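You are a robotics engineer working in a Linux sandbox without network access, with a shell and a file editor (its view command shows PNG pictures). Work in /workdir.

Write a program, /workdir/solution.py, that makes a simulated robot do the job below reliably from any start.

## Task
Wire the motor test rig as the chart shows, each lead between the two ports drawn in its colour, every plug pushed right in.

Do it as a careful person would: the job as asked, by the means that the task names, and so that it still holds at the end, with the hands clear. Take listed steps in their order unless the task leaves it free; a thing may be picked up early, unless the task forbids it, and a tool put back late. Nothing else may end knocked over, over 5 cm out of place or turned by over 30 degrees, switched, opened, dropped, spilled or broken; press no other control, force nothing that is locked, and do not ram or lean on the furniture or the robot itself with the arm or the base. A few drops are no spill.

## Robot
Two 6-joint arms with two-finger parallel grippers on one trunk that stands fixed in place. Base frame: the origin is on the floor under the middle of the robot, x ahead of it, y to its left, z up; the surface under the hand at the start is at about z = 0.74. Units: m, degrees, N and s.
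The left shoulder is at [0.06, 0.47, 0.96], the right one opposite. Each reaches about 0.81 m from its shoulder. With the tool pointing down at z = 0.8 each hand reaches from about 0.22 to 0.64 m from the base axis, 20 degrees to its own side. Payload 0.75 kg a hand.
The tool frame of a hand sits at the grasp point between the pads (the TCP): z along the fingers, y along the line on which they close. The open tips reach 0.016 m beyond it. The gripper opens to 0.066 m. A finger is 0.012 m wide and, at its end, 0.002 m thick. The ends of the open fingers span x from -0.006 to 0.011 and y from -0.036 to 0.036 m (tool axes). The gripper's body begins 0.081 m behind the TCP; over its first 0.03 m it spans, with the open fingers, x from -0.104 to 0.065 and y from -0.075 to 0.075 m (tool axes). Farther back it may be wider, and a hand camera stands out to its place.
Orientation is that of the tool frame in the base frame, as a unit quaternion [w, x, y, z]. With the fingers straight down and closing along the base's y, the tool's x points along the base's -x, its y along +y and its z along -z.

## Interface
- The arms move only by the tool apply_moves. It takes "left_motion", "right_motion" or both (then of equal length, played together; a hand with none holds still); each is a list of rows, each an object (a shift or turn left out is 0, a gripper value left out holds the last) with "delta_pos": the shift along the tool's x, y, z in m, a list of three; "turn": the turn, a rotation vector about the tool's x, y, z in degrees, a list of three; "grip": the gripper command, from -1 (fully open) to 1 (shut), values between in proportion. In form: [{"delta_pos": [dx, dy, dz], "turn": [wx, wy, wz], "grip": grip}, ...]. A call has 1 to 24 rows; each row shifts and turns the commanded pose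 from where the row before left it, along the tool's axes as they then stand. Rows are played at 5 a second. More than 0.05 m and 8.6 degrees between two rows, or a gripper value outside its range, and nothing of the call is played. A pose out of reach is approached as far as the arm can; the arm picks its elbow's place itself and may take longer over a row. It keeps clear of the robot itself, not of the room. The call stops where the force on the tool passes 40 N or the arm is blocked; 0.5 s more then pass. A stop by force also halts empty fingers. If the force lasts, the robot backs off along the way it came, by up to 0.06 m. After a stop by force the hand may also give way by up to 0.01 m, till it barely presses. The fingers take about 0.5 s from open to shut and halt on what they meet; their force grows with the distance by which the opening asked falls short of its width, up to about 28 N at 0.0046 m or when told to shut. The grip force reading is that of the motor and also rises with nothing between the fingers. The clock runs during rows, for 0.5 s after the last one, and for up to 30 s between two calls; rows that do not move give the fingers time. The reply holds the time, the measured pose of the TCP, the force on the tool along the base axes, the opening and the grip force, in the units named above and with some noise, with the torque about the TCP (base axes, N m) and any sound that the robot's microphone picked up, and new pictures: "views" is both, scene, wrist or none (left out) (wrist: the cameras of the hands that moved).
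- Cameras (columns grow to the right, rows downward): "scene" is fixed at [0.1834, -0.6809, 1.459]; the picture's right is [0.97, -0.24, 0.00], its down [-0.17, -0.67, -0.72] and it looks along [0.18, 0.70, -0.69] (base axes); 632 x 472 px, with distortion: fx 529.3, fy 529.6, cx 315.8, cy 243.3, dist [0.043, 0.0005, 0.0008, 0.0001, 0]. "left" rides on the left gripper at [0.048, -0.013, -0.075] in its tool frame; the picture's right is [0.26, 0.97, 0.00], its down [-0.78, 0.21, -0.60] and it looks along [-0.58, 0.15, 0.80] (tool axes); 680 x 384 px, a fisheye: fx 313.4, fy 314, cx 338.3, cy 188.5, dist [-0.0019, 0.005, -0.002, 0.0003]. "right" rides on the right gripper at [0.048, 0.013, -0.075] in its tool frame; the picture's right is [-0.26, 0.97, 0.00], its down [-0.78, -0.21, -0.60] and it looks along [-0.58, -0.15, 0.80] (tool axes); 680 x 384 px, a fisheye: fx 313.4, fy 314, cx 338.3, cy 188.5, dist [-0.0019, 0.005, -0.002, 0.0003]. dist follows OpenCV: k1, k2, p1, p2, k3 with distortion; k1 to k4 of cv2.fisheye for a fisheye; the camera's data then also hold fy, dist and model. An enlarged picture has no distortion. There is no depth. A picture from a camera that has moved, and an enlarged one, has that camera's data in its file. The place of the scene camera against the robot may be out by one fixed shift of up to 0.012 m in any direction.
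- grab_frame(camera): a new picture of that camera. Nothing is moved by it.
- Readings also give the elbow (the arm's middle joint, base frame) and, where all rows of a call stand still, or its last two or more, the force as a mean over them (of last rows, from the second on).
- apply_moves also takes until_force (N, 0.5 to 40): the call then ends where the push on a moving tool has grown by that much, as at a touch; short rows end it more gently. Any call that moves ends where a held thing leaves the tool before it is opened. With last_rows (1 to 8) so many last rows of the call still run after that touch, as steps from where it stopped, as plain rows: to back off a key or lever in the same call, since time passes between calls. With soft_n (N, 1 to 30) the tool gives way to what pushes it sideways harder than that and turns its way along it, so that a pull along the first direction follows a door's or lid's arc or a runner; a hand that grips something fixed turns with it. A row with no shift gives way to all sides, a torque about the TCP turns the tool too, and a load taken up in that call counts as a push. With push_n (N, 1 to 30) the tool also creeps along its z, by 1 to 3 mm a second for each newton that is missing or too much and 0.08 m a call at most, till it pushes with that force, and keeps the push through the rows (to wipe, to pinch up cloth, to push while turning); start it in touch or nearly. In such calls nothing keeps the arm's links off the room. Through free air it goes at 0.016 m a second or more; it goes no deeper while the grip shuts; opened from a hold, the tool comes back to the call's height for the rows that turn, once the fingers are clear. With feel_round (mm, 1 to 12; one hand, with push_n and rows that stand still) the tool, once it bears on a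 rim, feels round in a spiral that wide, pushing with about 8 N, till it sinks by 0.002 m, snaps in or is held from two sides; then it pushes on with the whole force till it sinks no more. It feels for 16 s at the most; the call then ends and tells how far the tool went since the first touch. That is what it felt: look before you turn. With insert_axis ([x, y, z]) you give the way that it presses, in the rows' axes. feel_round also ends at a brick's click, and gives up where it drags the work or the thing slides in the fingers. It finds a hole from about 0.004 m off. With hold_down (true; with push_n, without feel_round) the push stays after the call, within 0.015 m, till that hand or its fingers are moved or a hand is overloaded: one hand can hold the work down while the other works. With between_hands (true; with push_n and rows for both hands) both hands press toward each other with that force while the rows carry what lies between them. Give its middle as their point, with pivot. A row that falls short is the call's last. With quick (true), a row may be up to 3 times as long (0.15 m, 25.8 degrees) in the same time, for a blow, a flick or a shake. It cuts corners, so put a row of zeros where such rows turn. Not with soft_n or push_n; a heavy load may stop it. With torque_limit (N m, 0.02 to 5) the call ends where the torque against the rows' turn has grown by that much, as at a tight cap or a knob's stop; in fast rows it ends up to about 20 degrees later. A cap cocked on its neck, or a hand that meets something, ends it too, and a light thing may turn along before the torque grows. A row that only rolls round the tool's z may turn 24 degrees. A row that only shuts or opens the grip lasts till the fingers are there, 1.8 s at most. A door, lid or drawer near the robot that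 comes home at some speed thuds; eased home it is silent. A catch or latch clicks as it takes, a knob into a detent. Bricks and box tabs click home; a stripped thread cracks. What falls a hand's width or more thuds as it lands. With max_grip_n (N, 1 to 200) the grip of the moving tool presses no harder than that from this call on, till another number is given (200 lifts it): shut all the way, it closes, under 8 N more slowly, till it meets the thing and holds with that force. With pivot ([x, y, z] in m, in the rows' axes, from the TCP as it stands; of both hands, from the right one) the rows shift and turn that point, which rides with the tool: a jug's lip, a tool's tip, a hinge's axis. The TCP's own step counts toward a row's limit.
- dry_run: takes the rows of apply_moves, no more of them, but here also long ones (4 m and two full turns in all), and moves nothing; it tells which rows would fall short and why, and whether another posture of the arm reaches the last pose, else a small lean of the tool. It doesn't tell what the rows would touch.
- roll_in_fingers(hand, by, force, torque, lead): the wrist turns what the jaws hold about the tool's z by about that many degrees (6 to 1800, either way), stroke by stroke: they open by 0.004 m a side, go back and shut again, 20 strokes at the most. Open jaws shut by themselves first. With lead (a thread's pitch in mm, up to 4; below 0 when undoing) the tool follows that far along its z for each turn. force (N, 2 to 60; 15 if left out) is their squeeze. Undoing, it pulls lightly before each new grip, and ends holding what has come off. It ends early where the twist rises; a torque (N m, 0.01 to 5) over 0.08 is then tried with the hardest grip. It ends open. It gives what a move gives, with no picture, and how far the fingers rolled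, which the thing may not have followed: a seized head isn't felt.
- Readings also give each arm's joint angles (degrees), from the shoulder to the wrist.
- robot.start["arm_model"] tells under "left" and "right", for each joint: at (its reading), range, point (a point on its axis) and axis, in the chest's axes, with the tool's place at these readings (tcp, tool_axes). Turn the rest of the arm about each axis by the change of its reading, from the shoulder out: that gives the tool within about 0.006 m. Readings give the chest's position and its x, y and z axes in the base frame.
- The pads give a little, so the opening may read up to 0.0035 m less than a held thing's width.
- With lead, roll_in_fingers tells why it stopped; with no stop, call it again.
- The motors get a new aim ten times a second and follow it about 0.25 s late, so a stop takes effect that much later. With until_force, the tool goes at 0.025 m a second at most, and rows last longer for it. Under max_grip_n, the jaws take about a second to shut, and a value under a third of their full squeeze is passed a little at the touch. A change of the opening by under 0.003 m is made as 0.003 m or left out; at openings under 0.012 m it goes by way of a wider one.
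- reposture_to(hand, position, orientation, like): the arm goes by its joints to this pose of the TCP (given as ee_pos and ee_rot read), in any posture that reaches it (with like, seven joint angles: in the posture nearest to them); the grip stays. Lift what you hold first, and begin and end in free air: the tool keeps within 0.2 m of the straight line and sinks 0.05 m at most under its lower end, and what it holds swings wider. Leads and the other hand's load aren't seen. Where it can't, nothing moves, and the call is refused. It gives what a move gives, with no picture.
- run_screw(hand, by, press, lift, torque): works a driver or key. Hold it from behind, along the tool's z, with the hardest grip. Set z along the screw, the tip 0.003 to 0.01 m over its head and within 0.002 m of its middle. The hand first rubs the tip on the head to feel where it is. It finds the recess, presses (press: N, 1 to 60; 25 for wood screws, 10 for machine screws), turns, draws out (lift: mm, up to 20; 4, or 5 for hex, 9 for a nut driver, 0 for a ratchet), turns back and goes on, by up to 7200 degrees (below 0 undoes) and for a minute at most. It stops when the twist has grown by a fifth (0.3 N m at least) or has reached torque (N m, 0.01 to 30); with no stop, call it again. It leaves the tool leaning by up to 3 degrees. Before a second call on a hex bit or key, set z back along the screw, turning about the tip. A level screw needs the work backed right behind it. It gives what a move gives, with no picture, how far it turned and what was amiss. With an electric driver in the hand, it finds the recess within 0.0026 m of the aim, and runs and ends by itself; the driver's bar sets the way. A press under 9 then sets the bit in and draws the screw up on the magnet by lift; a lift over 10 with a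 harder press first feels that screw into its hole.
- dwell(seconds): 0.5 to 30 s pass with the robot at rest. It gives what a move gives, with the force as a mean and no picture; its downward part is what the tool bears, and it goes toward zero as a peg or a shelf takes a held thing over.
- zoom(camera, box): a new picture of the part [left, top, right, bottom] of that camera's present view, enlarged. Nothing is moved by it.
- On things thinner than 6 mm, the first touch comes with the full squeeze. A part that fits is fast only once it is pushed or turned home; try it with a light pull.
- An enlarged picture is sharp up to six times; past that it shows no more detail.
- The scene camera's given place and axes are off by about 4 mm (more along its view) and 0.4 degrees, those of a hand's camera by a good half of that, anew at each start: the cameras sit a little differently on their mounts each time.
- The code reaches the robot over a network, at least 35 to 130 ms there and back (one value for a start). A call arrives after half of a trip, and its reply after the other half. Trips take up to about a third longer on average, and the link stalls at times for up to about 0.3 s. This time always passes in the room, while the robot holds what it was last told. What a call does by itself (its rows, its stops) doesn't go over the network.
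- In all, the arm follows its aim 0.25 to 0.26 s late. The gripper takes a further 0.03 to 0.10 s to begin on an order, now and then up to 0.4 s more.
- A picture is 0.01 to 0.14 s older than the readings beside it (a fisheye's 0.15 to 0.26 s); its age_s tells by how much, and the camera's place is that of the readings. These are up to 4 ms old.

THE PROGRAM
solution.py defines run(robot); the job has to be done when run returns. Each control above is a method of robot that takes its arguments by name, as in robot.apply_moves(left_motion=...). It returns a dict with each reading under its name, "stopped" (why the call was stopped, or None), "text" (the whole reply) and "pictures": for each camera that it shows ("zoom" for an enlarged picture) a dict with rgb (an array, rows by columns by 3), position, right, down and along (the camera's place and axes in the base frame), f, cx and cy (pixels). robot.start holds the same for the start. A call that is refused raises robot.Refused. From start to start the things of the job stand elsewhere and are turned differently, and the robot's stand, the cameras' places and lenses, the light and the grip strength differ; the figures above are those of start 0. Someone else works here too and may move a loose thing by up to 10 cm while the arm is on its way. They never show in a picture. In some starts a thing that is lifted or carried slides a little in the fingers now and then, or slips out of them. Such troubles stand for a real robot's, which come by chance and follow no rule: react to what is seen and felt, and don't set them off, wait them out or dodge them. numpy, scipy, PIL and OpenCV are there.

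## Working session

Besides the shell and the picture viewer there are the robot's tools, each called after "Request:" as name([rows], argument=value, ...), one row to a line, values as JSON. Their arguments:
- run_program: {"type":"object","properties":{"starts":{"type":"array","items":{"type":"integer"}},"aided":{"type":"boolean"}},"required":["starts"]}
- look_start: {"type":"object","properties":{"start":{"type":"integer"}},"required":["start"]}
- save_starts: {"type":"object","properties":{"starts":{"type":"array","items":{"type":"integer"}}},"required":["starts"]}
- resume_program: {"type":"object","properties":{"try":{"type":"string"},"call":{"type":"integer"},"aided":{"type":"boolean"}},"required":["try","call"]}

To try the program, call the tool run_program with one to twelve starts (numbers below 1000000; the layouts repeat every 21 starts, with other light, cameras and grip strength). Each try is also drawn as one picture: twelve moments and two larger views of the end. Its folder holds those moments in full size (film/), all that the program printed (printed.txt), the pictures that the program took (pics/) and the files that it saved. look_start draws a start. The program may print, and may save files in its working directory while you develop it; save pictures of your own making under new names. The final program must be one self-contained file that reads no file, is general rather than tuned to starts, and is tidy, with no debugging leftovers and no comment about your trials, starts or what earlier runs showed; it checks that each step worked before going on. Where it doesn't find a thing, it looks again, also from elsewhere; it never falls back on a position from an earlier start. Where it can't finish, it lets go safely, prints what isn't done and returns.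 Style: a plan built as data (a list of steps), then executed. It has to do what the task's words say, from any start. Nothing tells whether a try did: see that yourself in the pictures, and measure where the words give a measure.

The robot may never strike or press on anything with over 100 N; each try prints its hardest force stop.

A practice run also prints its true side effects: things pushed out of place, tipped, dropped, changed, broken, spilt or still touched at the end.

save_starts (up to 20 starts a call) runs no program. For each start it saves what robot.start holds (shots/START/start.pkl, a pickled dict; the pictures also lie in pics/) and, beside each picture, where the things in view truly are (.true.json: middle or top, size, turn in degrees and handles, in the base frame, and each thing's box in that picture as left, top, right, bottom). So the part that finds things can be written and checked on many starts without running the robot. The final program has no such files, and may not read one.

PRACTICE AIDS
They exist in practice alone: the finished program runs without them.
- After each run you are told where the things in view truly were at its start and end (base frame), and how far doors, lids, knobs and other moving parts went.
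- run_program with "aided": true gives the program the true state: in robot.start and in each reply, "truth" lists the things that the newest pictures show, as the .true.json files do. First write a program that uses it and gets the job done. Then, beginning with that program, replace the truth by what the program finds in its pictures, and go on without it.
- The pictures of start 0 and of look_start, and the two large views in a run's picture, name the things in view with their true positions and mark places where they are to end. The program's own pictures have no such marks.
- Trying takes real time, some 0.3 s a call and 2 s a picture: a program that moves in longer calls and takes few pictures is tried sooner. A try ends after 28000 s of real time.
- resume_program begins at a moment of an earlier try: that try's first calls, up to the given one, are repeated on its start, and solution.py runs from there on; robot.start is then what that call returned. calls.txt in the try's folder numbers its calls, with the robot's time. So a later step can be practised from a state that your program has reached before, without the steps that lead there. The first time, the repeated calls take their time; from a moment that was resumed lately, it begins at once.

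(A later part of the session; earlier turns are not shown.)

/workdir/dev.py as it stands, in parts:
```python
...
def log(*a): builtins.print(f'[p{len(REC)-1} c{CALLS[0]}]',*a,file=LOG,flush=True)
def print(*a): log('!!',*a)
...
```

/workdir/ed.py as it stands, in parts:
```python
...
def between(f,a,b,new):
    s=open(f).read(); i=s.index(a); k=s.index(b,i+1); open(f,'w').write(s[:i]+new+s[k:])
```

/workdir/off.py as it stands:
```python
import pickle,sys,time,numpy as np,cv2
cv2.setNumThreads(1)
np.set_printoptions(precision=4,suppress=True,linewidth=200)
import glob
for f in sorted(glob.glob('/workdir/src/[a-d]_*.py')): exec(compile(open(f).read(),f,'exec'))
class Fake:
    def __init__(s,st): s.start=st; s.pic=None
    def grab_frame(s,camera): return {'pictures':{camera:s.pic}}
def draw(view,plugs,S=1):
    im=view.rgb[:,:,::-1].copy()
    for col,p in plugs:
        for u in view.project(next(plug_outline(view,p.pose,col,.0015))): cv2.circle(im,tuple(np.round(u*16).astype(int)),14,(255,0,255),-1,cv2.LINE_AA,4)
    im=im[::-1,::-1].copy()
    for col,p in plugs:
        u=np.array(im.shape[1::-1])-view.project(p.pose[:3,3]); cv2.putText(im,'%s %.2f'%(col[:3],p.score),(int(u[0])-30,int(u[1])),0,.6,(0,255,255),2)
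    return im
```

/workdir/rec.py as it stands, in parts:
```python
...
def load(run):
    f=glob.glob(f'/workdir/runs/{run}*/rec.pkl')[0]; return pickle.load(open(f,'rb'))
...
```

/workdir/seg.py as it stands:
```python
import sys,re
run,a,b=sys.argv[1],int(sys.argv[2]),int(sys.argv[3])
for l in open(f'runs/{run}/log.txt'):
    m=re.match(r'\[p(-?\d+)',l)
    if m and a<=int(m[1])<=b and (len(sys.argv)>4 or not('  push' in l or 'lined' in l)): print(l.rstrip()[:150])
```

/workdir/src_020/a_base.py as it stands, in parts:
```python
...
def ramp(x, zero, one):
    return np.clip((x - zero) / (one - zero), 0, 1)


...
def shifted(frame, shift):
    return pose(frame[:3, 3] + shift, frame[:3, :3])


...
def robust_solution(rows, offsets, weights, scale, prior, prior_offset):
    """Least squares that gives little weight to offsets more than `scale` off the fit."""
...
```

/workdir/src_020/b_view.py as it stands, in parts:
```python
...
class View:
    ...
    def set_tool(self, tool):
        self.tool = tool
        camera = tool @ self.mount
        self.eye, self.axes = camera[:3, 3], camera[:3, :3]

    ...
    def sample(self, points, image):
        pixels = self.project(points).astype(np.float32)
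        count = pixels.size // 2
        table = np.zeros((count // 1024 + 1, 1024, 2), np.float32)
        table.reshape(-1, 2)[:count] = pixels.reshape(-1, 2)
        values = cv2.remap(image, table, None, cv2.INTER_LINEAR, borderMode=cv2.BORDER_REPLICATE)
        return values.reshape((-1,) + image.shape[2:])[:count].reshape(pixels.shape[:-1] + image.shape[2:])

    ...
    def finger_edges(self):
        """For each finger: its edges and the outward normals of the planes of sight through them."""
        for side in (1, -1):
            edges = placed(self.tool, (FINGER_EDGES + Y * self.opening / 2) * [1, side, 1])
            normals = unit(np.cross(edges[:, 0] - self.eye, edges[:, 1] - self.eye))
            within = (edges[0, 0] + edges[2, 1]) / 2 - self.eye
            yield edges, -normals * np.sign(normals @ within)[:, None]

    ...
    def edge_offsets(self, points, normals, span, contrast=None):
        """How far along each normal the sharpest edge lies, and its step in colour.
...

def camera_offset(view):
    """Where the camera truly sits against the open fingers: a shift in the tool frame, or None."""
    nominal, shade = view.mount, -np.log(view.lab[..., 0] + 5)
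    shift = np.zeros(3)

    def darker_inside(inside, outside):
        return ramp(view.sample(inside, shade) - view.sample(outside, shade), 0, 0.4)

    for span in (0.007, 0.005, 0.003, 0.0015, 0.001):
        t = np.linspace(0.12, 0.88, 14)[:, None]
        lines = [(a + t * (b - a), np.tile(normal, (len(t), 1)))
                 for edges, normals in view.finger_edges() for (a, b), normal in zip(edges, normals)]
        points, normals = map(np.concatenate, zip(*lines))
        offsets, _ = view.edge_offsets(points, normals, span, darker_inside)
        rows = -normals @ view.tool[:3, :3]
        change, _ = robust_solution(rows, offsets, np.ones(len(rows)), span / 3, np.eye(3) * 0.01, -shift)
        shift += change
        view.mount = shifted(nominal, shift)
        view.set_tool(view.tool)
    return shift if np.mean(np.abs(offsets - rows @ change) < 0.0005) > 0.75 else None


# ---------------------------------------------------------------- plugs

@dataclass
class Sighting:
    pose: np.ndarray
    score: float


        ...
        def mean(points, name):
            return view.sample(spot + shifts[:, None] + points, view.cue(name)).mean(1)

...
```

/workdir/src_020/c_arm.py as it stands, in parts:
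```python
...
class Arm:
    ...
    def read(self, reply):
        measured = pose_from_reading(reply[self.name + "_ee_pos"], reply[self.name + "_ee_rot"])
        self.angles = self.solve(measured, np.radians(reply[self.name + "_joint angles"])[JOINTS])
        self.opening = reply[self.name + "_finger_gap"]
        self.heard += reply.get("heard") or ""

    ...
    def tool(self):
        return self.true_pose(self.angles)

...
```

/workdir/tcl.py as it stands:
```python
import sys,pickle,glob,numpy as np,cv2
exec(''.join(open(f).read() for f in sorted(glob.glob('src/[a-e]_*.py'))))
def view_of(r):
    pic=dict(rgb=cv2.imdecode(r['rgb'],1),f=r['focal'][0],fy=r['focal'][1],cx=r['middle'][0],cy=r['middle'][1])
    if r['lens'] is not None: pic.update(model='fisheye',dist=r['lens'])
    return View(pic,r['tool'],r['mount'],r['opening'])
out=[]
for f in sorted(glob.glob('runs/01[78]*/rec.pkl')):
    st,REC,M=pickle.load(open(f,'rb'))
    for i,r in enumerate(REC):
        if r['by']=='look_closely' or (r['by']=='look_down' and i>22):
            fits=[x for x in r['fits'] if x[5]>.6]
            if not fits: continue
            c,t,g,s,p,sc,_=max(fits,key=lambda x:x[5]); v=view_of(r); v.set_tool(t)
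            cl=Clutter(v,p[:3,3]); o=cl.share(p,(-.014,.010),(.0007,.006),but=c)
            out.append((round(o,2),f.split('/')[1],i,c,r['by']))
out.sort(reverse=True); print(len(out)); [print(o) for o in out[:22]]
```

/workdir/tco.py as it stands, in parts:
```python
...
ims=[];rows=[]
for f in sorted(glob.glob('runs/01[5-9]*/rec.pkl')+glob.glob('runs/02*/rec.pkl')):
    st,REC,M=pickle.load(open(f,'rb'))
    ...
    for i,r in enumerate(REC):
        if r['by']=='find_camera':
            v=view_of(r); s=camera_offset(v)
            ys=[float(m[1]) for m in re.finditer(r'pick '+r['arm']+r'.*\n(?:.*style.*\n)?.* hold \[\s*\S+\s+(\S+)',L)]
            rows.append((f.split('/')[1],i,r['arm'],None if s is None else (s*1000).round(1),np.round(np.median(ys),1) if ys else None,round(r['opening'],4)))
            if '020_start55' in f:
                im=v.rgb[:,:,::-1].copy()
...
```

```bash
cd /workdir && sed -n 400,770p src/e_job.py; cat src/d_chart.py
```

```text
        arm.move(*way, over(way[-1], TABLE + 0.055), step=0.01)
        if arm.opening < EMPTY_OPENING:
            raise Setback(f"the {colour} plug has slipped out of the fingers")
        self.measure_hold(colour, arm.look(placed(arm.tool, self.hold[:3, 3]), 0.034), 0.55)

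    def release(self, arm):
        """Open the fingers and lift the hand clear."""
        self.hold = None
        clear = shifted(arm.tool, 0.022 * (Z - arm.tool[:3, 2]))
        arm.move(clear, step=0.011, opening=max(WORK_OPENING, arm.opening + 0.004))
        while self.crowding(clear, FULL_OPENING) > -0.003:
            clear = shifted(clear, [-0.004, 0, 0.006])
        if distance(clear, arm.tool) > 0.006:
            arm.move(clear)
        arm.grip(FULL_OPENING)

    def lay_down(self, arm, colour, place):
        """Lay the held plug on the table at that pose."""
        tool = place @ inverse(levelled(self.hold))
        low = placed(tool, hand_points(WORK_OPENING))[:, 2].min()
        self.set_down(arm, colour, shifted(tool, Z * max(0, TABLE + 0.002 - low)))

    def set_down(self, arm, colour, tool):
        """Let go of the held plug with the tool at that pose, which is reached from above."""
        plug = tool @ self.hold
        self.travel(arm, shifted(tool, 0.02 * Z), CARRY_HEIGHT)
        arm.move(tool, step=0.006, free=False)
        self.release(arm)
        self.loose[colour].append(plug)

    def clear_place(self, headings, cost_of, but=None):
        """The best place for a plug on the resting map, heeding all leads but one; `cost_of` rates it for the arms."""
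        clutter = self.resting_map
        places = [lying(*(clutter.middle + spot[:2]), heading) for spot in grid(X, Y, 0.05, 0.1, 0.0125)
                  for heading in headings]
        costs = [12 * clutter.round_plug(place, but) + 4 * np.linalg.norm(place[:2, 3] - clutter.middle)
                 + abs(heading_of(place)) / 90 + 4 * ramp(place[0, 3] - self.rig.state[0], -0.13, -0.05)
                 for place in places]
        best_cost, best = np.inf, None
        for i in np.argsort(costs):
            if costs[i] < best_cost:
                cost = costs[i] + cost_of(places[i])
                if cost < best_cost:
                    best_cost, best = cost, places[i]
        if best is None:
            raise Setback("there is no place to lay the plug down")
        return best

    def map_table(self, arm, y):
        """Make a new resting map, well in front of the rig."""
        middle = np.array([max(self.rig.state[0] - 0.18, 0.325), y])
        view = self.look_down(middle, [arm]) or self.look_down(middle)
        if not view:
            raise Setback("no hand gets a view of the table there")
        self.resting_map = Clutter(view, middle)

    def near_edge(self, place):
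        """From 0 to 1, how near a place is to the front edge of the table."""
        return ramp(place[0, 3] - self.rig.state[0], -0.175, -0.235)

    def cramping(self, arm, port, other_port):
        """The cost of beginning a lead at this port if the arm can hardly lay its free end towards the other."""
        here, there = (arm.side * self.rig.port(each)[1, 3] for each in (port, other_port))
        return 4 * ramp(here + LANDING_REACH, 0.1, 0.04) * (there < here)

    def landing_for(self, arm, colour, port, taker_port):
        """A clear place for the free plug of a lead whose other plug this arm takes to the port."""
        here, there = (self.rig.port(each)[1, 3] for each in (port, taker_port))
        side, taker = np.sign(there - here), self.server(taker_port).arm
        self.map_table(arm, arm.side * max(arm.side * (here + 0.15 * side), 0))

        def cost_of(place):
            apart = side * (place[1, 3] - here)
            return (min(self.effort(taker, Grip(0).pose_on(place)), 3) + 6 * self.near_edge(place)
                    + 3 * ramp(apart, 0.1, 0) + 9 * ramp(apart, 0.21, 0.3)
                    + 9 * ramp(-arm.side * place[1, 3], LANDING_REACH, LANDING_REACH + 0.04))

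        return self.clear_place([65 * side], cost_of, but=colour)

    def hanging(self, arm, place, height):
        """A pose of long reach from which the held lead, which leaves its plug backwards, hangs over the place."""
        outwards = max(arm.side * place[1], -LANDING_REACH) - 0.03
        farthest = min(0.41 - 0.04 * ramp(outwards, -0.05, -0.09), self.rig.state[0] - 0.09)
        axes = about(Z, -35 * arm.side) @ leaning(33 + 34 * ramp(outwards, 0.1, -0.08))
        return pose([np.clip(place[0] + 0.03, 0.33, farthest), arm.side * outwards, height], axes)

    def hoist(self, arm, colour, landing, towards):
        """Lift the held lead clear of all others and lay it on top of them, from the landing towards a side."""
        start, end = arm.tool[:2, 3], landing[:2, 3]
        self.loose[colour], self.last_place[colour] = [], start
        self.travel(arm, self.hanging(arm, start, TABLE + 0.24), TABLE + 0.14)
        arm.move(self.hanging(arm, start, HOIST_HEIGHT), self.hanging(arm, end, HOIST_HEIGHT), step=0.022)
        self.last_place[colour] = end
        arm.move(self.hanging(arm, end, TABLE + 0.34), self.hanging(arm, end + [0, 0.08 * towards], TABLE + 0.22),
                 step=0.018)

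    def pass_across(self, grip, colour, plug, taker):
        """Lay the lead out afresh, with this plug at a clear place where the taker can grip it."""
        arm = grip.arm
        self.map_table(arm, 0.15 * arm.side * (taker is arm))

        def cost_of(place):
            return (self.effort(arm, grip.pose_on(place)) / 2 + self.effort(taker, Grip(0).pose_on(place))
                    + 2 * self.near_edge(place))

        place = self.clear_place([0], cost_of, but=colour)
        self.pick(grip, colour, plug)
        self.hoist(arm, colour, shifted(place, [0.03, 0.1 * arm.side, 0]), -arm.side)
        self.lay_down(arm, colour, place)
        self.loose[colour], self.last_place[colour] = [], place[:2, 3]

    def move_over(self, grip, colour, plug, port):
        """Move the free plug of a half-wired lead to a clear place from which it can go to the port."""
        taker, anchor = self.server(port).arm, self.rig.port(sum(self.wiring[colour]) - port)
        y = 0.0 if taker is not grip.arm else taker.side * max(taker.side * self.rig.port(port)[1, 3], 0.05)
        heading = np.clip(heading_of(plug), -75, 75)  # to which its cord will swing it back

        def cost_of(place):
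            return (self.effort(grip.arm, grip.pose_on(place)) / 2 + 9 * ramp(distance(place, anchor), 0.28, 0.36)
                    + 2 * min(self.effort(taker, Grip(0).pose_on(lying(*place[:2, 3], heading))), 5))

        self.map_table(grip.arm, y)
        place = self.clear_place((heading, heading / 2), cost_of, but=colour)
        self.pick(grip, colour, plug)
        self.lay_down(grip.arm, colour, place)

    # ---- plugging in

    def tip_in_port(self, arm, colour, port):
        return placed(inverse(self.rig.port(port)) @ arm.tool @ self.hold, pin_tip(colour))

    def check_hold(self, arm, colour, port):
        """The turn about the pin with which to go in, provided the plug sits well enough for that."""
        cost, roll = self.best_roll(arm, port, self.hold)
        along, height = placed(inverse(levelled(self.hold)), PAD)[::2]
        if cost > 4 * BEARABLE or height > 0.005 or not -0.0115 < along < 0.008:
            raise Setback(f"the {colour} plug sits badly in the fingers")
        return roll

    def look_at_pin(self, arm, colour, port):
        """Measure the held plug and the port's ring in one picture; returns whether the ring showed."""
        view = arm.look(placed(arm.tool @ self.hold, 0.008 * X), 0.036)
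        self.measure_hold(colour, view, 0.35)
        return bool(self.rig.observe(arm, view, [port], plug_solids(view.eye, view.tool @ self.hold, colour, 0.003)))

    def line_up(self, arm, colour, port, roll):
        """Bring the pin's tip to just before the middle of the port, by sight."""
        ring_seen = False
        for gap in (0.014, 0.006) + (0.003,) * 5:
            arm.move(self.seat_pose(port, self.hold, roll, pin_size(colour)[0] + gap), step=0.006)
            ring_seen |= self.look_at_pin(arm, colour, port)
            self.check_hold(arm, colour, port)
            miss = np.linalg.norm(self.tip_in_port(arm, colour, port)[1:])
            if gap < 0.01 and ring_seen and miss < 0.0016 - 0.15 * gap:
                return

    def enter(self, arm, colour, port, roll):
        """Put the pin's tip into the port, feeling round if it meets the rim; returns whether it is in."""
        axes, tip, length = self.rig.frame[:3, :3], placed(self.hold, pin_tip(colour)), pin_size(colour)[0]
        self.doubtful.add(port)
        arm.push([self.seat_pose(port, self.hold, roll, length - 0.008)], tip, 0 * X, 3 * axes[:, 0])
        for radius, force in ((0.002, 6), (0.003, 9), (0.005, 9)):
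            if self.tip_in_port(arm, colour, port)[0] < ENTERED:
                middle = self.seat_pose(port, self.hold, roll, length - 0.003)
                circle = [shifted(middle, axes @ about(X, 45 * i) @ Y * radius) for i in range(11)]
                arm.push(circle + [middle], tip, 6 * axes[:, 0], force * axes[:, 0])
        return self.tip_in_port(arm, colour, port)[0] >= ENTERED

    def rock(self, arm, colour, port, roll, before, force):
        """Change the push along the pin (below 0, a pull), rocking the plug a little so that it does not bind."""
        axis, tip = self.rig.frame[:3, 0], placed(self.hold, pin_tip(colour))
        pivot = self.rig.port(port) @ pose(0.005 * X)
        seat = inverse(pivot) @ self.seat_pose(port, self.hold, roll, 0.002)
        turns = [about(about(X, 45 * i) @ Y, 1.7) for i in range(11)] + [np.eye(3)]
        arm.push([pivot @ pose(axes=turn) @ seat for turn in turns], tip, before * axis, force * axis)

    def ease_off(self, arm, colour, force):
        arm.push([arm.tool], placed(self.hold, pin_tip(colour)), force * self.rig.frame[:3, 0], 0 * X)

    def push_home(self, arm, colour, port, roll):
        """Push until the plug snaps in, then once more, and let go; it is checked by sight afterwards."""
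        arm.heard = ""
        self.silent_pushes[port] += 1
        for before, force in zip(PUSHES, PUSHES[1:]):
            self.rock(arm, colour, port, roll, before, force)
            if "snap" in arm.heard:
                del self.silent_pushes[port]
                before, force = force, max(force, 18)
                self.rock(arm, colour, port, roll, before, force)
                break
        self.ease_off(arm, colour, force)
        self.release(arm)

    def unplug(self, grip, colour, port):
        for before, force in zip(PULLS, PULLS[1:]):
            self.rock(grip.arm, colour, port, grip.roll, before, force)
            if self.tip_in_port(grip.arm, colour, port)[0] < pin_size(colour)[0] - 0.003:
                break
        self.ease_off(grip.arm, colour, force)
        self.draw_back(grip.arm, colour, port)

    def plug_in(self, arm, colour, port):
        roll = self.check_hold(arm, colour, port)
        self.travel(arm, self.seat_pose(port, self.hold, roll, pin_size(colour)[0] + 0.022), CARRY_HEIGHT)
        for _ in range(2):
            self.line_up(arm, colour, port, roll)
            if self.enter(arm, colour, port, roll):
                return self.push_home(arm, colour, port, roll)
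            self.draw_back(arm, colour, port)
        raise Setback(f"the {colour} plug does not go in")

    def draw_back(self, arm, colour, port):
        """Draw the held plug straight back, clear of the port."""
        depth = self.tip_in_port(arm, colour, port)[0]
        arm.move(shifted(arm.tool, -self.rig.frame[:3, 0] * (depth + 0.016)), step=0.004, free=False)
        self.doubtful.discard(port)
        del self.silent_pushes[port]

    def inspect(self, colour, port):
        """Look at the port from above: the grip for the plug in it and the plug's pose, or None."""
        grip = self.server(port)
        if grip.arm is not self.working:
            cost, roll = self.best_roll(self.working, port, usual_hold(20))
            grip = Grip(cost, self.working, roll=roll) if cost < grip.cost + 0.5 else grip
        self.use(grip.arm)
        for back in (0.0, 0.02):
            home = self.rig.port(port) @ pose(-X * BODY_HALF_LENGTH)
            tool = shifted(grip.pose_on(home), 0.04 * Z - (0.012 + back) * X)
            if distance(tool, grip.arm.tool) > 0.018 or grip.arm.adrift:
                self.travel(grip.arm, tool, CARRY_HEIGHT)
            view = grip.arm.look(home[:3, 3], 0.05)
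            self.rig.observe(grip.arm, view, self.empty_ports() + [port], plug_solids(view.eye, home, colour, 0.003))
            home = self.rig.port(port) @ pose(-X * BODY_HALF_LENGTH)
            spread = (0.003, 0.0015, 0.0007, 0.2, 0.02, 0.02)
            best = max((fit_plug(view, colour, home @ pose(-X * gap, about(X, roll)), spread)
                        for gap in (0, 0.005, 0.01) for roll in (0, 22, -22, 45)), key=lambda fit: fit.score)
            if best.score > 0.45:
                return grip, best.pose
        return None

    def make_sure(self, colour, port):
        """A plug is right in if it was heard to snap and is seen to be flush; any other is pushed again."""
        found = self.inspect(colour, port)
        if not found:
            return self.doubtful.discard(port)
        grip, plug = found
        gap = -placed(inverse(self.rig.port(port)), plug[:3, 3])[0] - BODY_HALF_LENGTH
        if gap < 0.002 and not self.silent_pushes[port]:
            self.doubtful.discard(port)
            self.seated.add(port)
            return self.undisturbed.add(port)
        self.grasp(grip, colour, plug)
        if self.silent_pushes[port] < 2:
            return self.push_home(grip.arm, colour, port, grip.roll)
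        self.unplug(grip, colour, port)
        self.plug_in(grip.arm, colour, port)

    def start_afresh(self, colour, port, open_port):
        """The free plug cannot be had: pull the other one out and lay the whole lead out again."""
        self.seated.remove(port)
        self.doubtful.add(port)
        landing = self.landing_for(self.server(port).arm, colour, port, open_port)
        found = self.inspect(colour, port)
        if found:
            grip, plug = found
            self.grasp(grip, colour, plug)
            self.unplug(grip, colour, port)
            self.lay_out_and_plug_in(grip.arm, colour, port, landing)

    def lay_out_and_plug_in(self, arm, colour, port, landing):
        self.hoist(arm, colour, landing, np.sign(self.rig.port(port)[1, 3] - landing[1, 3]))
        self.plug_in(arm, colour, port)

    def recover(self, colour, setbacks):
        """After these setbacks in a row, put down what the working hand holds, and lift the hand."""
        arm = self.working
        if self.hold is not None and arm.opening < EMPTY_OPENING:
            self.hold, self.loose[colour], self.last_place[colour] = None, [], arm.tool[:2, 3]
        if self.hold is not None and len(setbacks) < 4:
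            port = min(self.wiring[colour], key=lambda port: distance(self.rig.port(port), arm.tool))
            depth, across, up = self.tip_in_port(arm, colour, port)
            if depth > -0.012 and np.hypot(across, up) < 0.02:
                if depth > 0.006 or len(setbacks) > 1:
                    return self.release(arm)
                self.draw_back(arm, colour, port)
            self.put_down(arm, colour, setbacks)
        elif arm.opening < FULL_OPENING - 0.004:
            self.release(arm)

    def put_down(self, arm, colour, setbacks):
        """Lay the held plug at a clear place; if it is caught, where it was taken or else right under the hand."""
        snags = sum(isinstance(setback, Snag) for setback in setbacks)
        plug = arm.tool @ self.hold
        if len(setbacks) > 2 or snags > 1:
            self.lay_down(arm, colour, lying(min(plug[0, 3], self.rig.state[0] - 0.07), plug[1, 3], heading_of(plug)))
        elif (snags or len(setbacks) > 1) and self.taken_at is not None:
            self.set_down(arm, colour, shifted(self.taken_at, 0.002 * Z))
        else:
            hold, headings = inverse(levelled(self.hold)), np.linspace(0, heading_of(plug), 4)
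            self.lay_down(arm, colour, self.clear_place(headings, lambda place: self.effort(arm, place @ hold)))

    def first_end(self, colour):
        """Take a plug of a loose lead into one of its ports, or the lead one stage towards them."""
        ports = self.wiring[colour]
        self.search(colour)
        plugs = sorted(self.loose[colour], key=lambda plug: -plug[1, 3])
        if not plugs:
            raise Setback(f"no loose {colour} plug is seen")
        options = []
        for plug, port in itertools.product(plugs, ports + (None,)):
            grip = self.best_grip(plug, port)
            if grip.cost < (BEARABLE if port is not None else np.inf):
                left_one = plug is plugs[0] if len(plugs) > 1 else None
                suited = left_one == (port == ports[0] if port is not None else grip.arm.side == 1)
                cost = grip.cost + self.best_style(grip, plug)[0] + 0.5 * (not suited)
                cost += 3 + 0.3 * len(self.tried) if port is None else self.cramping(grip.arm, port, sum(ports) - port)
                options.append((cost, grip, plug, port))
        if not options:
            self.loose[colour] = []
            raise Setback(f"the {colour} plugs lie where they cannot be gripped")
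        _, grip, plug, port = min(options, key=lambda option: option[0])
        if port is None:
            return self.pass_across(grip, colour, plug, min(map(self.server, ports), key=lambda each: each.cost).arm)
        landing = self.landing_for(grip.arm, colour, port, sum(ports) - port)
        self.pick(grip, colour, plug)
        self.lay_out_and_plug_in(grip.arm, colour, port, landing)

    def second_end(self, colour, port):
        """Take the free plug of a half-wired lead into the port, or one stage towards it."""
        self.search(colour, 0.2)
        for plug in self.loose[colour]:
            direct, other = self.best_grip(plug, port), self.best_grip(plug)
            if direct.cost < BEARABLE and self.best_style(direct, plug)[0] < 2:
                self.pick(direct, colour, plug)
                return self.plug_in(direct.arm, colour, port)
            if other.cost < 2 * BEARABLE and self.best_style(other, plug)[0] < 2:
                return self.move_over(other, colour, plug, port)
        self.start_afresh(colour, sum(self.wiring[colour]) - port, port)

    def wire(self, colour):
        """See to it that both plugs of the lead are right in their ports."""
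        ports, setbacks = set(self.wiring[colour]), []
        self.doubtful |= ports & self.seated - self.undisturbed
        self.seated -= self.doubtful
        self.tried = []
        for attempt in range(ATTEMPTS + 4):
            try:
                if setbacks:
                    self.recover(colour, setbacks)
                    setbacks = []
                if ports <= self.seated or attempt >= ATTEMPTS:
                    break
                if ports & self.doubtful:
                    self.make_sure(colour, min(ports & self.doubtful))
                elif ports & self.seated:
                    self.second_end(colour, min(ports - self.seated))
                else:
                    self.first_end(colour)
            except (Setback, self.robot.Refused) as setback:
                print(f"{colour} lead: {setback}")
                setbacks.append(setback)
        if not ports <= self.seated:
            raise Setback(f"the {colour} lead is not wired")
# ---------------------------------------------------------------- the chart

CHART = pose([0.2, 0.025, 0.2], about(Y, 25))  # roughly, in the rig's frame, with x into the board
INKS = {"red": (0.9, 0.33, 0.3), "black": (0.27, 0.27, 0.28), "white": (0.92, 0.92, 0.92),
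        "yellow": (0.97, 0.83, 0.3), "green": (0.3, 0.62, 0.38), "blue": (0.33, 0.47, 0.78)}


def wiring_on_chart(view, board):
    """The two ports of each colour, or None.

    The chart has a row of dots, one for each port from left to right, and from each a
    line in its lead's colour runs down. The board is sampled at a millimetre a pixel.
    """
    width, height = 521, 301
    points = placed(board, grid(-Y, -Z, (width - 1) / 2000, (height - 1) / 2000, 0.001)).reshape(height, width, 3)
    flat = view.sample(points, view.smooth)
    paper = cv2.blur(cv2.dilate(flat, np.ones((21, 21))), (21, 21))
    ink = flat / (paper + 1)
    light = cv2.GaussianBlur(ink.max(-1), (0, 0), 1.2)
    around = np.minimum.reduce([np.roll(light, 9, 1), np.roll(light, -9, 1), np.roll(light, 7, 0)])
    dots = cv2.GaussianBlur(around - light, (0, 0), 1.2)
    below = cv2.blur(np.roll(ink, -12, 0), (3, 5))
    names = np.linalg.norm(below[:, :, None] - np.array(list(INKS.values())), axis=-1).argmin(-1)
    columns, votes = np.arange(width), Counter()
    for level, slope in itertools.product(range(30, height - 30), np.arange(-0.1, 0.101, 0.005)):
        rows = (level + slope * (columns - width // 2)).round().astype(int)
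        profile = dots[rows, columns]
        peaks = np.flatnonzero((profile > 0.2) & (profile == cv2.dilate(profile, np.ones((21, 1))).ravel()))
        lines = names[rows[peaks], peaks]
        if (np.bincount(lines, minlength=len(INKS)) == 2).all():
            votes[tuple(lines)] += 1
    if not votes or max(votes.values()) < max(4, 0.8 * sum(votes.values())):
        return None
    lines = np.array(max(votes, key=votes.get))
    return {colour: tuple(np.flatnonzero(lines == i).tolist()) for i, colour in enumerate(INKS)}
```

```bash
cd /workdir && cat > tco2.py <<'EOF'
exec(open('tcl.py').read().split('out=[]')[0])
from plot import grid as G
import re,time
def cam(view,start):
    nominal, shade = view.nominal, -np.log(view.lab[..., 0] + 5)
    shift = np.array(start,float)
    def darker_inside(inside, outside):
        return ramp(view.sample(inside, shade) - view.sample(outside, shade), 0, 0.4)
    for span in (0.004, 0.003, 0.0015, 0.001):
        view.mount = shifted(nominal, shift); view.set_tool(view.tool)
        t = np.linspace(0.12, 0.88, 14)[:, None]
        lines = [(a + t * (b - a), np.tile(normal, (len(t), 1)))
                 for edges, normals in view.finger_edges() for (a, b), normal in zip(edges, normals)]
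        points, normals = map(np.concatenate, zip(*lines))
        offsets, st = view.edge_offsets(points, normals, span, darker_inside)
        rows = -normals @ view.tool[:3, :3]
        change, _ = robust_solution(rows, offsets, np.ones(len(rows)), span / 3, np.eye(3) * 0.01, -shift)
        shift += change
    ok=(np.abs(offsets - rows @ change) < 0.0005)&(st>1.5)
    return shift, ok.reshape(6,-1).mean(1), np.median(st.reshape(6,-1),1)
rows=[]
for f in sorted(glob.glob('runs/01[5-9]*/rec.pkl')+glob.glob('runs/02*/rec.pkl')):
    st,REC,M=pickle.load(open(f,'rb'))
    L=open(f.replace('rec.pkl','log.txt')).read()
    for i,r in enumerate(REC):
        if r['by']=='find_camera':
            v=view_of(r); v.nominal=v.mount; s0=camera_offset(v)
            res=[cam(v,s) for s in itertools.product((-0.004,0,0.004),repeat=3)]
            s,ok,stg=max(res,key=lambda x:x[1].mean())
            ys=[float(m[1]) for m in re.finditer(r'pick '+r['arm']+r'.*\n(?:.*style.*\n)?.* hold \[\s*\S+\s+(\S+)',L)]
            print(f.split('/')[1],i,r['arm'],None if s0 is None else (s0*1000).round(1),(s*1000).round(1),'%.2f'%ok.mean(),ok.round(1),stg.round(0),np.round(np.median(ys),1) if ys else None, '' if s0 is None or np.abs(s-s0).max()<.0005 else 'DIFF',flush=True)
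EOF
python3 tco2.py > tco2.out; grep -c . tco2.out; awk '{print}' tco2.out | grep -E "DIFF|None \[" ; echo; sort -t']' -k3 tco2.out | head -20
```

```text
85
017_start13 6 left None [-2.7 -0.5  0.4] 1.00 [1. 1. 1. 1. 1. 1.] [40. 29. 31. 36. 26. 35.] 0.2 
020_start55 6 left [ 0.9  0.6 -6. ] [-1.8  3.6  0.2] 1.00 [1. 1. 1. 1. 1. 1.] [53. 41. 44. 42. 38. 40.] -2.4 DIFF

020_start57 6 left [ 0.3 -0.3 -3.8] [ 0.4 -0.3 -3.5] 0.83 [1. 1. 1. 1. 1. 0.] [47. 25.  8. 32. 25.  0.] 0.4 
015_start3 6 left [-0.7 -1.3 -1. ] [-0.7 -1.3 -1. ] 0.93 [1.  1.  1.  0.6 1.  1. ] [43. 32. 36. 70. 35. 38.] 0.3 
016_start1 0 right [ 4.3 -1.8 -5.9] [ 4.3 -1.8 -5.9] 0.96 [1.  1.  0.9 0.9 1.  1. ] [50. 46. 45. 20. 16. 15.] -0.2 
019_start45 6 left [ 1.2 -1.  -0.4] [ 1.2 -1.  -0.4] 0.96 [1.  1.  1.  0.8 1.  1. ] [39. 29. 31. 75. 36. 38.] 0.3 
020_start45 6 left [ 1.2 -1.  -0.4] [ 1.2 -1.  -0.4] 0.96 [1.  1.  1.  0.8 1.  1. ] [39. 30. 31. 76. 35. 38.] 0.3 
018_start32 0 right [ 3.   1.7 -3.7] [ 3.   1.7 -3.7] 0.96 [1.  1.  1.  0.8 1.  1. ] [49. 45. 49. 15. 17. 11.] -0.2 
019_start43 6 left [-1.6  3.1 -2.9] [-1.6  3.1 -2.9] 0.96 [1.  1.  1.  0.9 1.  0.9] [53. 44. 46. 41. 43. 36.] 0.2 
018_start33 6 left [ 0.8 -0.1 -1.1] [ 0.8 -0.1 -1.1] 0.96 [1.  1.  1.  1.  0.8 1. ] [38. 30. 30. 32. 43. 34.] 0.2 
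020_start52 8 left [-1.   2.3 -2.8] [-1.   2.3 -2.8] 0.96 [1.  1.  1.  1.  0.8 1. ] [43. 36. 36. 73. 36. 37.] 0.1 
017_start13 0 right [-1.9  1.  -3.2] [-1.9  1.  -3.2] 0.96 [1.  1.  1.  1.  1.  0.8] [46. 36. 40. 23. 12. 11.] -0.3 
016_start9 6 left [-1.2  0.4 -2.6] [-1.2  0.4 -2.6] 0.98 [1.  0.9 1.  1.  1.  1. ] [34. 13. 27. 28. 27. 29.] 0.3 
019_start51 6 left [-3.3 -0.4 -2.4] [-3.3 -0.4 -2.5] 0.98 [1.  0.9 1.  1.  1.  1. ] [35. 14. 30. 24. 25. 25.] 0.3 
019_start43 0 right [ 0.6  0.8 -0.2] [ 0.6  0.8 -0.2] 0.98 [1.  1.  0.9 0.9 1.  1. ] [51. 45. 45. 20. 22. 11.] -0.2 
019_start51 0 right [ 1.7  0.7 -1.6] [ 1.7  0.7 -1.6] 0.98 [1.  1.  0.9 1.  1.  1. ] [29. 26. 21. 12. 10. 13.] -0.3 
020_start53 0 right [-0.5 -0.6 -1.3] [-0.5 -0.6 -1.3] 0.98 [1.  1.  1.  0.9 1.  1. ] [58. 52. 55. 20. 21. 24.] -0.2 
017_start10 6 left [ 0.4  2.7 -0. ] [ 0.4  2.7 -0. ] 0.98 [1.  1.  1.  1.  0.9 1. ] [43. 34. 37. 71. 37. 43.] 0.2 
020_start55 0 right [-0.2  1.8 -3. ] [-0.2  1.8 -3. ] 0.98 [1.  1.  1.  1.  1.  0.9] [33. 26. 30. 18.  8.  8.] -0.2 
017_start13 7 left [-2.7 -0.5  0.4] [-2.7 -0.5  0.4] 0.98 [1.  1.  1.  1.  1.  0.9] [40. 29. 31. 38. 31. 29.] 0.2 
018_start36 6 left [-0.   1.   1.8] [-0.   1.   1.8] 0.99 [0.9 1.  1.  1.  1.  1. ] [42. 28. 35. 35. 28. 34.] 0.2 
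020_start56 0 right [-2.4  2.5 -0.7] [-2.4  2.5 -0.7] 0.99 [0.9 1.  1.  1.  1.  1. ] [50. 44. 50. 21. 14. 17.] -0.2 
```

```bash
cd /workdir && cat > e1.py <<'EOF'
from ed import *
between(B,'def camera_offset(view):','# ---------------------------------------------------------------- plugs','''def camera_offset(view):
    """Where the camera truly sits against the open fingers: a shift in the tool frame, or None."""
    nominal, shade = view.mount, -np.log(view.lab[..., 0] + 5)
    t = np.linspace(0.12, 0.88, 14)[:, None]

    def darker_inside(inside, outside):
        return ramp(view.sample(inside, shade) - view.sample(outside, shade), 0, 0.4)

    def fitted(shift):
        """The shift that fits best near this one, and the share of each finger edge that then matches."""
        for span in (0.004, 0.003, 0.0015, 0.001):
            view.mount = shifted(nominal, shift)
            view.set_tool(view.tool)
            lines = [(a + t * (b - a), np.tile(normal, (len(t), 1)))
                     for edges, normals in view.finger_edges() for (a, b), normal in zip(edges, normals)]
            points, normals = map(np.concatenate, zip(*lines))
            offsets, strength = view.edge_offsets(points, normals, span, darker_inside)
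            rows = -normals @ view.tool[:3, :3]
            change, _ = robust_solution(rows, offsets, np.ones(len(rows)), span / 3, np.eye(3) * 0.01, -shift)
            shift = shift + change
        matched = (np.abs(offsets - rows @ change) < 0.0005) & (strength > 1.5)
        return shift, matched.reshape(len(lines), -1).mean(1)

    guesses = np.array(list(itertools.product((-0.004, 0, 0.004), repeat=3)))
    shift, matches = max(map(fitted, guesses), key=lambda fit: fit[1].mean())
    return shift if matches.min() > 0.5 and matches.mean() > 0.9 else None


''')
EOF
cat ed.py; python3 e1.py; sed -n 250,300p src/b_view.py | head -5; grep -n "plugs$" src/b_view.py; time python3 tco.py
```

```text
A,B,C,D,E,F=['/workdir/src/'+x for x in('a_base.py','b_view.py','c_arm.py','d_chart.py','e_job.py','f_plan.py')]
def sub(f,a,b,n=1):
    s=open(f).read(); assert s.count(a)==n,(f,a,s.count(a)); open(f,'w').write(s.replace(a,b))
def between(f,a,b,new):
    s=open(f).read(); i=s.index(a); k=s.index(b,i+1); open(f,'w').write(s[:i]+new+s[k:])
    best = Sighting(None, -1.0)
    for heading in headings:
        axes = about(Z, heading)

        def mean(points, name):
142:# ---------------------------------------------------------------- plugs
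('016_start1', 0, 'right', array([ 4.3, -1.8, -5.9]), np.float64(-0.2), 0.066)
('016_start7', 6, 'left', array([-1.4,  0.9,  3.7]), np.float64(0.3), 0.066)
('016_start8', 6, 'left', array([-6.7,  0. ,  1.6]), np.float64(0.3), 0.066)
('018_start17', 0, 'right', array([-0.6,  2.2, -4.9]), np.float64(-0.3), 0.0659)
('018_start18', 0, 'right', array([ 1.7, -1.3, -4.8]), np.float64(-0.1), 0.066)
('018_start18', 8, 'left', array([ 1.2, -1.9, -4.1]), np.float64(0.2), 0.066)
('018_start19', 0, 'right', array([-0.8,  5.2, -0. ]), np.float64(-0.3), 0.0659)
('018_start19', 6, 'left', array([ 2.7, -0.9, -4.6]), np.float64(0.3), 0.0659)
('018_start32', 0, 'right', array([ 3. ,  1.7, -3.7]), np.float64(-0.2), 0.066)
('018_start36', 0, 'right', array([-3.9, -0.5,  3.5]), np.float64(-0.2), 0.0659)
('019_start44', 0, 'right', array([ 4. , -0.4, -4.8]), np.float64(-0.2), 0.066)
('019_start47', 0, 'right', array([-2. , -5.5, -1.2]), np.float64(-0.1), 0.066)
('019_start48', 8, 'left', array([-3.6,  0.3,  0.4]), np.float64(0.2), 0.0659)
('020_start53', 6, 'left', array([-4. ,  1.2,  0.8]), np.float64(0.2), 0.0659)
('020_start54', 0, 'right', array([ 5.5,  0.8, -2.3]), np.float64(-0.2), 0.066)
('020_start55', 6, 'left', array([-1.8,  3.6,  0.2]), np.float64(-2.4), 0.066)
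('020_start57', 6, 'left', None, np.float64(0.4), 0.066)
('020_start58', 0, 'right', array([ 3.7,  2.1, -1. ]), np.float64(-0.2), 0.0659)
('020_start61', 0, 'right', array([-4.6, -0.5, -3.8]), np.float64(-0.3), 0.0659)
85 [-0.35833333  0.38333333 -0.72380952] [2.23538685 1.6143577  1.90785463]
real	0m10.386s
user	0m10.310s
sys	0m0.292s
```

```bash
cd /workdir && python3 seg.py 020_start49 85 128 v | cut -c1-220; cat rec.py | head -40
```

```text
[p87 c289]  hold [ 2.3 -0.3 13.4] [ 0.1 29.9 -0.1] 0.0109 0.83
[p87 c289] plug_in 8
[p89 c294]  lined tip [-6.5  0.1  0.5] rot [ 6.  -0.1 -0. ] F [ -7. -10.   2.]  [ 2.5 -0.2 13. ] [ 0.6 30.  -0.5] 0.74 [8]
[p89 c295]   push 3 tip [ 6.  -0.4 -1.8] rot [ 6.3  0.2 -0.1] F [-13. -10.   2.]
[p89 c296]   push 13 tip [17.  -0.3 -0.6] rot [ 6.9 -0.1 -0.1] F [-16.  -7.  -4.] snap
[p89 c297]   push 18 tip [17.2 -0.4 -0. ] rot [ 7.3 -0.2  0.1] F [-17.  -3.  -8.]
[p89 c298]   push 0 tip [17.4 -0.7 -0.3] rot [ 7.2 -0.2 -0.1] F [-7. -8.  3.]
[p90 c303]  inspect [ 0.5 -0.  -0.5] 0.73 port 8 [7]
[p90 c303] === wire yellow
[p91 c305] found [480.3 283.2 745.1] -15; [465.6 231.1 744.4] -16;
[p92 c307] pick left 20 0 0.2 [465.6 231.1 744.4] -16
[p94 c316] heard pop
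[p95 c317]  hold [ 5.  1. 16.] [-0.3 21.1 -0.3] 0.0128 0.61
[p95 c317] hoist left [393.9 -50.  746. ] -65 1.0 0
[p95 c319] heard thud
[p95 c319] !! yellow lead: the left arm was stopped: stopped in row 23 (left hand): the force on the tool passed its limit at 40 N (the readings are f
[p95 c320] heard thud
[p96 c327] found [399.8 160.9 745.3] 57;
[p97 c329] pick left 25 0 -0.1 [399.8 160.9 745.3] 57
[p98 c331]  style 4
[p100 c338]  hold [-2.5  0.  20.9] [ 0.5 25.3 -0. ] 0.0109 0.85
[p100 c338] hoist left [381.4 -50.  746. ] -65 1.0 0
[p100 c341] plug_in 6
[p100 c341] !! yellow lead: the yellow plug sits badly in the fingers
[p100 c341] lay_down [406.4  37.5 746. ] 0
[p122 c397] !! yellow lead: the right arm was stopped: stopped in row 6 (right hand): the force on the tool passed its limit at 56 N (the readings are
from off import *
from plot import grid as G, panel
def load(run):
    f=glob.glob(f'/workdir/runs/{run}*/rec.pkl')[0]; return pickle.load(open(f,'rb'))
def view_of(r):
    p=dict(rgb=cv2.imdecode(r['rgb'],1),f=r['focal'][0],fy=r['focal'][1],cx=r['middle'][0],cy=r['middle'][1])
    if r['lens'] is not None: p.update(model='fisheye',dist=r['lens'])
    v=View(p,r['tool'],r['mount'],r['opening']); v.rec=r; return v
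def dots(im,v,pts,col,rad=14):
    for u in v.project(pts): cv2.circle(im,tuple(np.clip(np.round(u*16),-1e5,1e5).astype(int).tolist()),rad,col,-1,cv2.LINE_AA,4)
def overlay(r,i=None,gamma=.75,marks=True):
    v=view_of(r); im=((v.rgb[:,:,::-1]/255.)**gamma*255).astype(np.uint8); txt=[]
    for colour,tool,guess,spread,p,score,by in r['fits'] if marks else []:
        if score<.55 and by=='find_plugs': continue
        v.set_tool(tool); dots(im,v,next(plug_outline(v,p,colour,.0015)),(255,0,255),20); txt.append((v.project(p[:3,3]),'%s%.2f'%(colour[0],score)))
    for tool,c,axes,res in r['rings'] if marks else []:
        v.set_tool(tool); t=np.linspace(0,6.28,24); circ=(np.outer(np.cos(t),axes[:,1])+np.outer(np.sin(t),axes[:,2]))*.008
        dots(im,v,(res[0] if res else c)+circ,(0,255,0) if res else (0,0,255),20)
    im=im[::-1,::-1].copy()
    for u,s in txt: u=np.array(im.shape[1::-1])-u; cv2.putText(im,s,(int(u[0])-30,int(u[1])),0,.9,(0,255,255),2)
    cv2.putText(im,f"{i} {r['arm'][0]} {r['by']}",(5,30),0,1.1,(0,255,255),2)
    return im
def show(run,idx,cols=4,scale=.5,marks=True,out='v/a.png'):
    st,R,M=load(run); G([cv2.resize(overlay(R[i],i,marks=marks),None,fx=scale,fy=scale,interpolation=cv2.INTER_AREA) for i in idx if i<len(R)],cols,out)
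if __name__=='__main__':
    idx=[j for a in sys.argv[4].split(',') for j in (range(int(a.split(':')[0]),int(a.split(':')[1])+1) if ':' in a else [int(a)])]
    show(sys.argv[1],idx,int(sys.argv[2]),float(sys.argv[3]),len(sys.argv)<6)
```

```bash
cd /workdir && sed -n '/=== wire yellow/,/=== wire/p' runs/020_start49/log.txt | head -70 | cut -c1-330; python3 rec.py 020_start49 4 .55 91:95,99:100,120:123 
```

```text
[p90 c303] === wire yellow
[p91 c305] found [480.3 283.2 745.1] -15; [465.6 231.1 744.4] -16;
[p92 c307] pick left 20 0 0.2 [465.6 231.1 744.4] -16
[p94 c316] heard pop
[p95 c317]  hold [ 5.  1. 16.] [-0.3 21.1 -0.3] 0.0128 0.61
[p95 c317] hoist left [393.9 -50.  746. ] -65 1.0 0
[p95 c319] heard thud
[p95 c319] !! yellow lead: the left arm was stopped: stopped in row 23 (left hand): the force on the tool passed its limit at 40 N (the readings are from after the stop); the commanded pose is now the measured one
[p95 c320] heard thud
[p96 c327] found [399.8 160.9 745.3] 57;
[p97 c329] pick left 25 0 -0.1 [399.8 160.9 745.3] 57
[p98 c331]  style 4
[p100 c338]  hold [-2.5  0.  20.9] [ 0.5 25.3 -0. ] 0.0109 0.85
[p100 c338] hoist left [381.4 -50.  746. ] -65 1.0 0
[p100 c341] plug_in 6
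[p100 c341] !! yellow lead: the yellow plug sits badly in the fingers
[p100 c341] lay_down [406.4  37.5 746. ] 0
[p122 c397] !! yellow lead: the right arm was stopped: stopped in row 6 (right hand): the force on the tool passed its limit at 56 N (the readings are from after the stop); the commanded pose is now the measured one
[p129 c413] found [423.8  30.8 747.2] -37;
[p130 c416] pick left 25 0 -0.1 [423.8  30.8 747.2] -37
[p131 c418]  style 2
[p133 c426]  hold [ 7.5  0.4 11. ] [-0.4 26.4 -0.4] 0.0109 0.75
[p133 c426] hoist left [394.1 -50.  746. ] -65 1.0 0
[p133 c429] plug_in 6
[p137 c438]  lined tip [-2.8  0.2 -0.2] rot [-6.3 -0.2 -0.1] F [ 8. -9. -4.]  [7.9 0.2 9.8] [-5.2 27.4  0.6] 0.77 []
[p137 c439]   push 3 tip [ 5.1 -0.6 -0.2] rot [-11.2  -0.   -0. ] F [  5. -10.  -5.] 
[p137 c440]   push 13 tip [12.8 -0.1  0.3] rot [-11.4  -0.2   0.4] F [ -3. -13.  -7.] 
[p137 c441]   push 16 tip [16.7  0.2  0.8] rot [-11.5  -0.4   0.3] F [ -0. -15. -10.] snap
[p137 c442]   push 18 tip [16.6  0.3  1.2] rot [-11.8  -0.6   0.3] F [  2. -18. -12.] 
[p137 c443]   push 0 tip [16.6  0.2  1.2] rot [-12.1  -0.8   0.2] F [ 10. -10.  -7.] 
[p138 c446]  inspect [ 0.2  0.3 -0.2] 0.73 port 6 [7]
[p139 c449] found [433.  -17.1 745.3] -35;
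[p139 c449] pick right 25 8 0.8 [433.  -17.1 745.3] -35
[p140 c451]  style 5
[p141 c454] !! yellow lead: a cord lies over the yellow plug
[p142 c458] found [437.1 -19.5 745.2] -35;
[p142 c458] start_afresh
[p144 c463]  inspect [ 0.2  0.4 -0.3] 0.71 port 6 [7]
[p145 c469]   push 7 tip [14.2 -0.2 -0.5] rot [-12.1  -0.2   0.1] F [ 9. -3. -1.] 
[p145 c470]   push 10 tip [ 8.8 -1.3 -1.6] rot [-11.8   0.7   0.2] F [ 7. -2.  4.] 
[p145 c471]   push 0 tip [ 7.8 -0.9 -1.4] rot [-11.8   1.   -0.3] F [-2.  2. -4.] 
[p145 c472] heard pop
[p145 c472] hoist left [394. -50. 746.] -65 1.0 0
[p145 c475] plug_in 6
[p148 c482]  lined tip [-3.2  0.2 -0.7] rot [-11.9  -0.    0.1] F [-4.  4.  2.]  [ 2.6  0.2 14.6] [-0.1 20.  -0. ] 0.80 [6]
[p148 c483]   push 3 tip [ 5.3 -0.8 -0.6] rot [-12.1   0.3  -0.1] F [-14.   9.   1.] 
[p148 c484]   push 13 tip [16.1  0.2  1.2] rot [-12.4   0.    0.5] F [ -2. -10.  -5.] snap
[p148 c485]   push 18 tip [16.7  0.4  1.8] rot [-12.5  -0.3   0.3] F [ -7. -10.  -9.] 
[p148 c486]   push 0 tip [16.8  0.1  1.7] rot [-12.8  -0.4   0.1] F [ 6. -7. -1.] 
[p149 c489]  inspect [-0.1  0.2 -0.1] 0.71 port 6 [7]
[p151 c494] found [448.3  -4.9 746. ] -4;
[p151 c494] pick right 30 0 0.3 [448.3  -4.9 746. ] -4
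[p152 c496]  style 1
[p154 c503]  hold [-2.   0.1 18.2] [ 0.  30.1 -0.5] 0.0109 0.61
[p154 c503] plug_in 9
[p156 c508]  lined tip [-7.   0.2 -0.2] rot [-0.   0.  -0.1] F [-7. -6.  2.]  [-2.2 -0.  18.6] [ 0.1 29.3 -0.6] 0.77 []
[p156 c509]   push 3 tip [ 5.1  0.5 -1. ] rot [ 0.2  0.3 -0.3] F [-12.  -7.   0.] 
[p156 c510]   push 13 tip [14.4  1.   0.5] rot [ 0.7 -0.   0.4] F [-14.  -3.  -6.] 
[p156 c511]   push 16 tip [16.4  0.7  2.6] rot [ 0.7 -0.3  0.4] F [-15.  -2.  -7.] snap
[p156 c512]   push 18 tip [17.2  0.9  3.1] rot [ 1.1 -0.4  0.4] F [-19.  -3.  -7.] 
[p156 c513]   push 0 tip [17.1  0.4  2.9] rot [ 1.  -0.4  0.3] F [-6. -5.  1.] 
[p157 c516]  inspect [-0.1  0.2 -0.3] 0.76 port 9 [11]
[p157 c516] === wire red
[p215 c726] === wire yellow
[p216 c728]  inspect [ 0.2 -0.1 -0.3] 0.73 port 6 []
[p217 c731]  inspect [ 0.4  1.1 -0.1] 0.72 port 9 []
[p217 c731] === wire blue
[p226 c754] === wire yellow
[p226 c754] === wire blue
[p226 c754] === wire yellow
```

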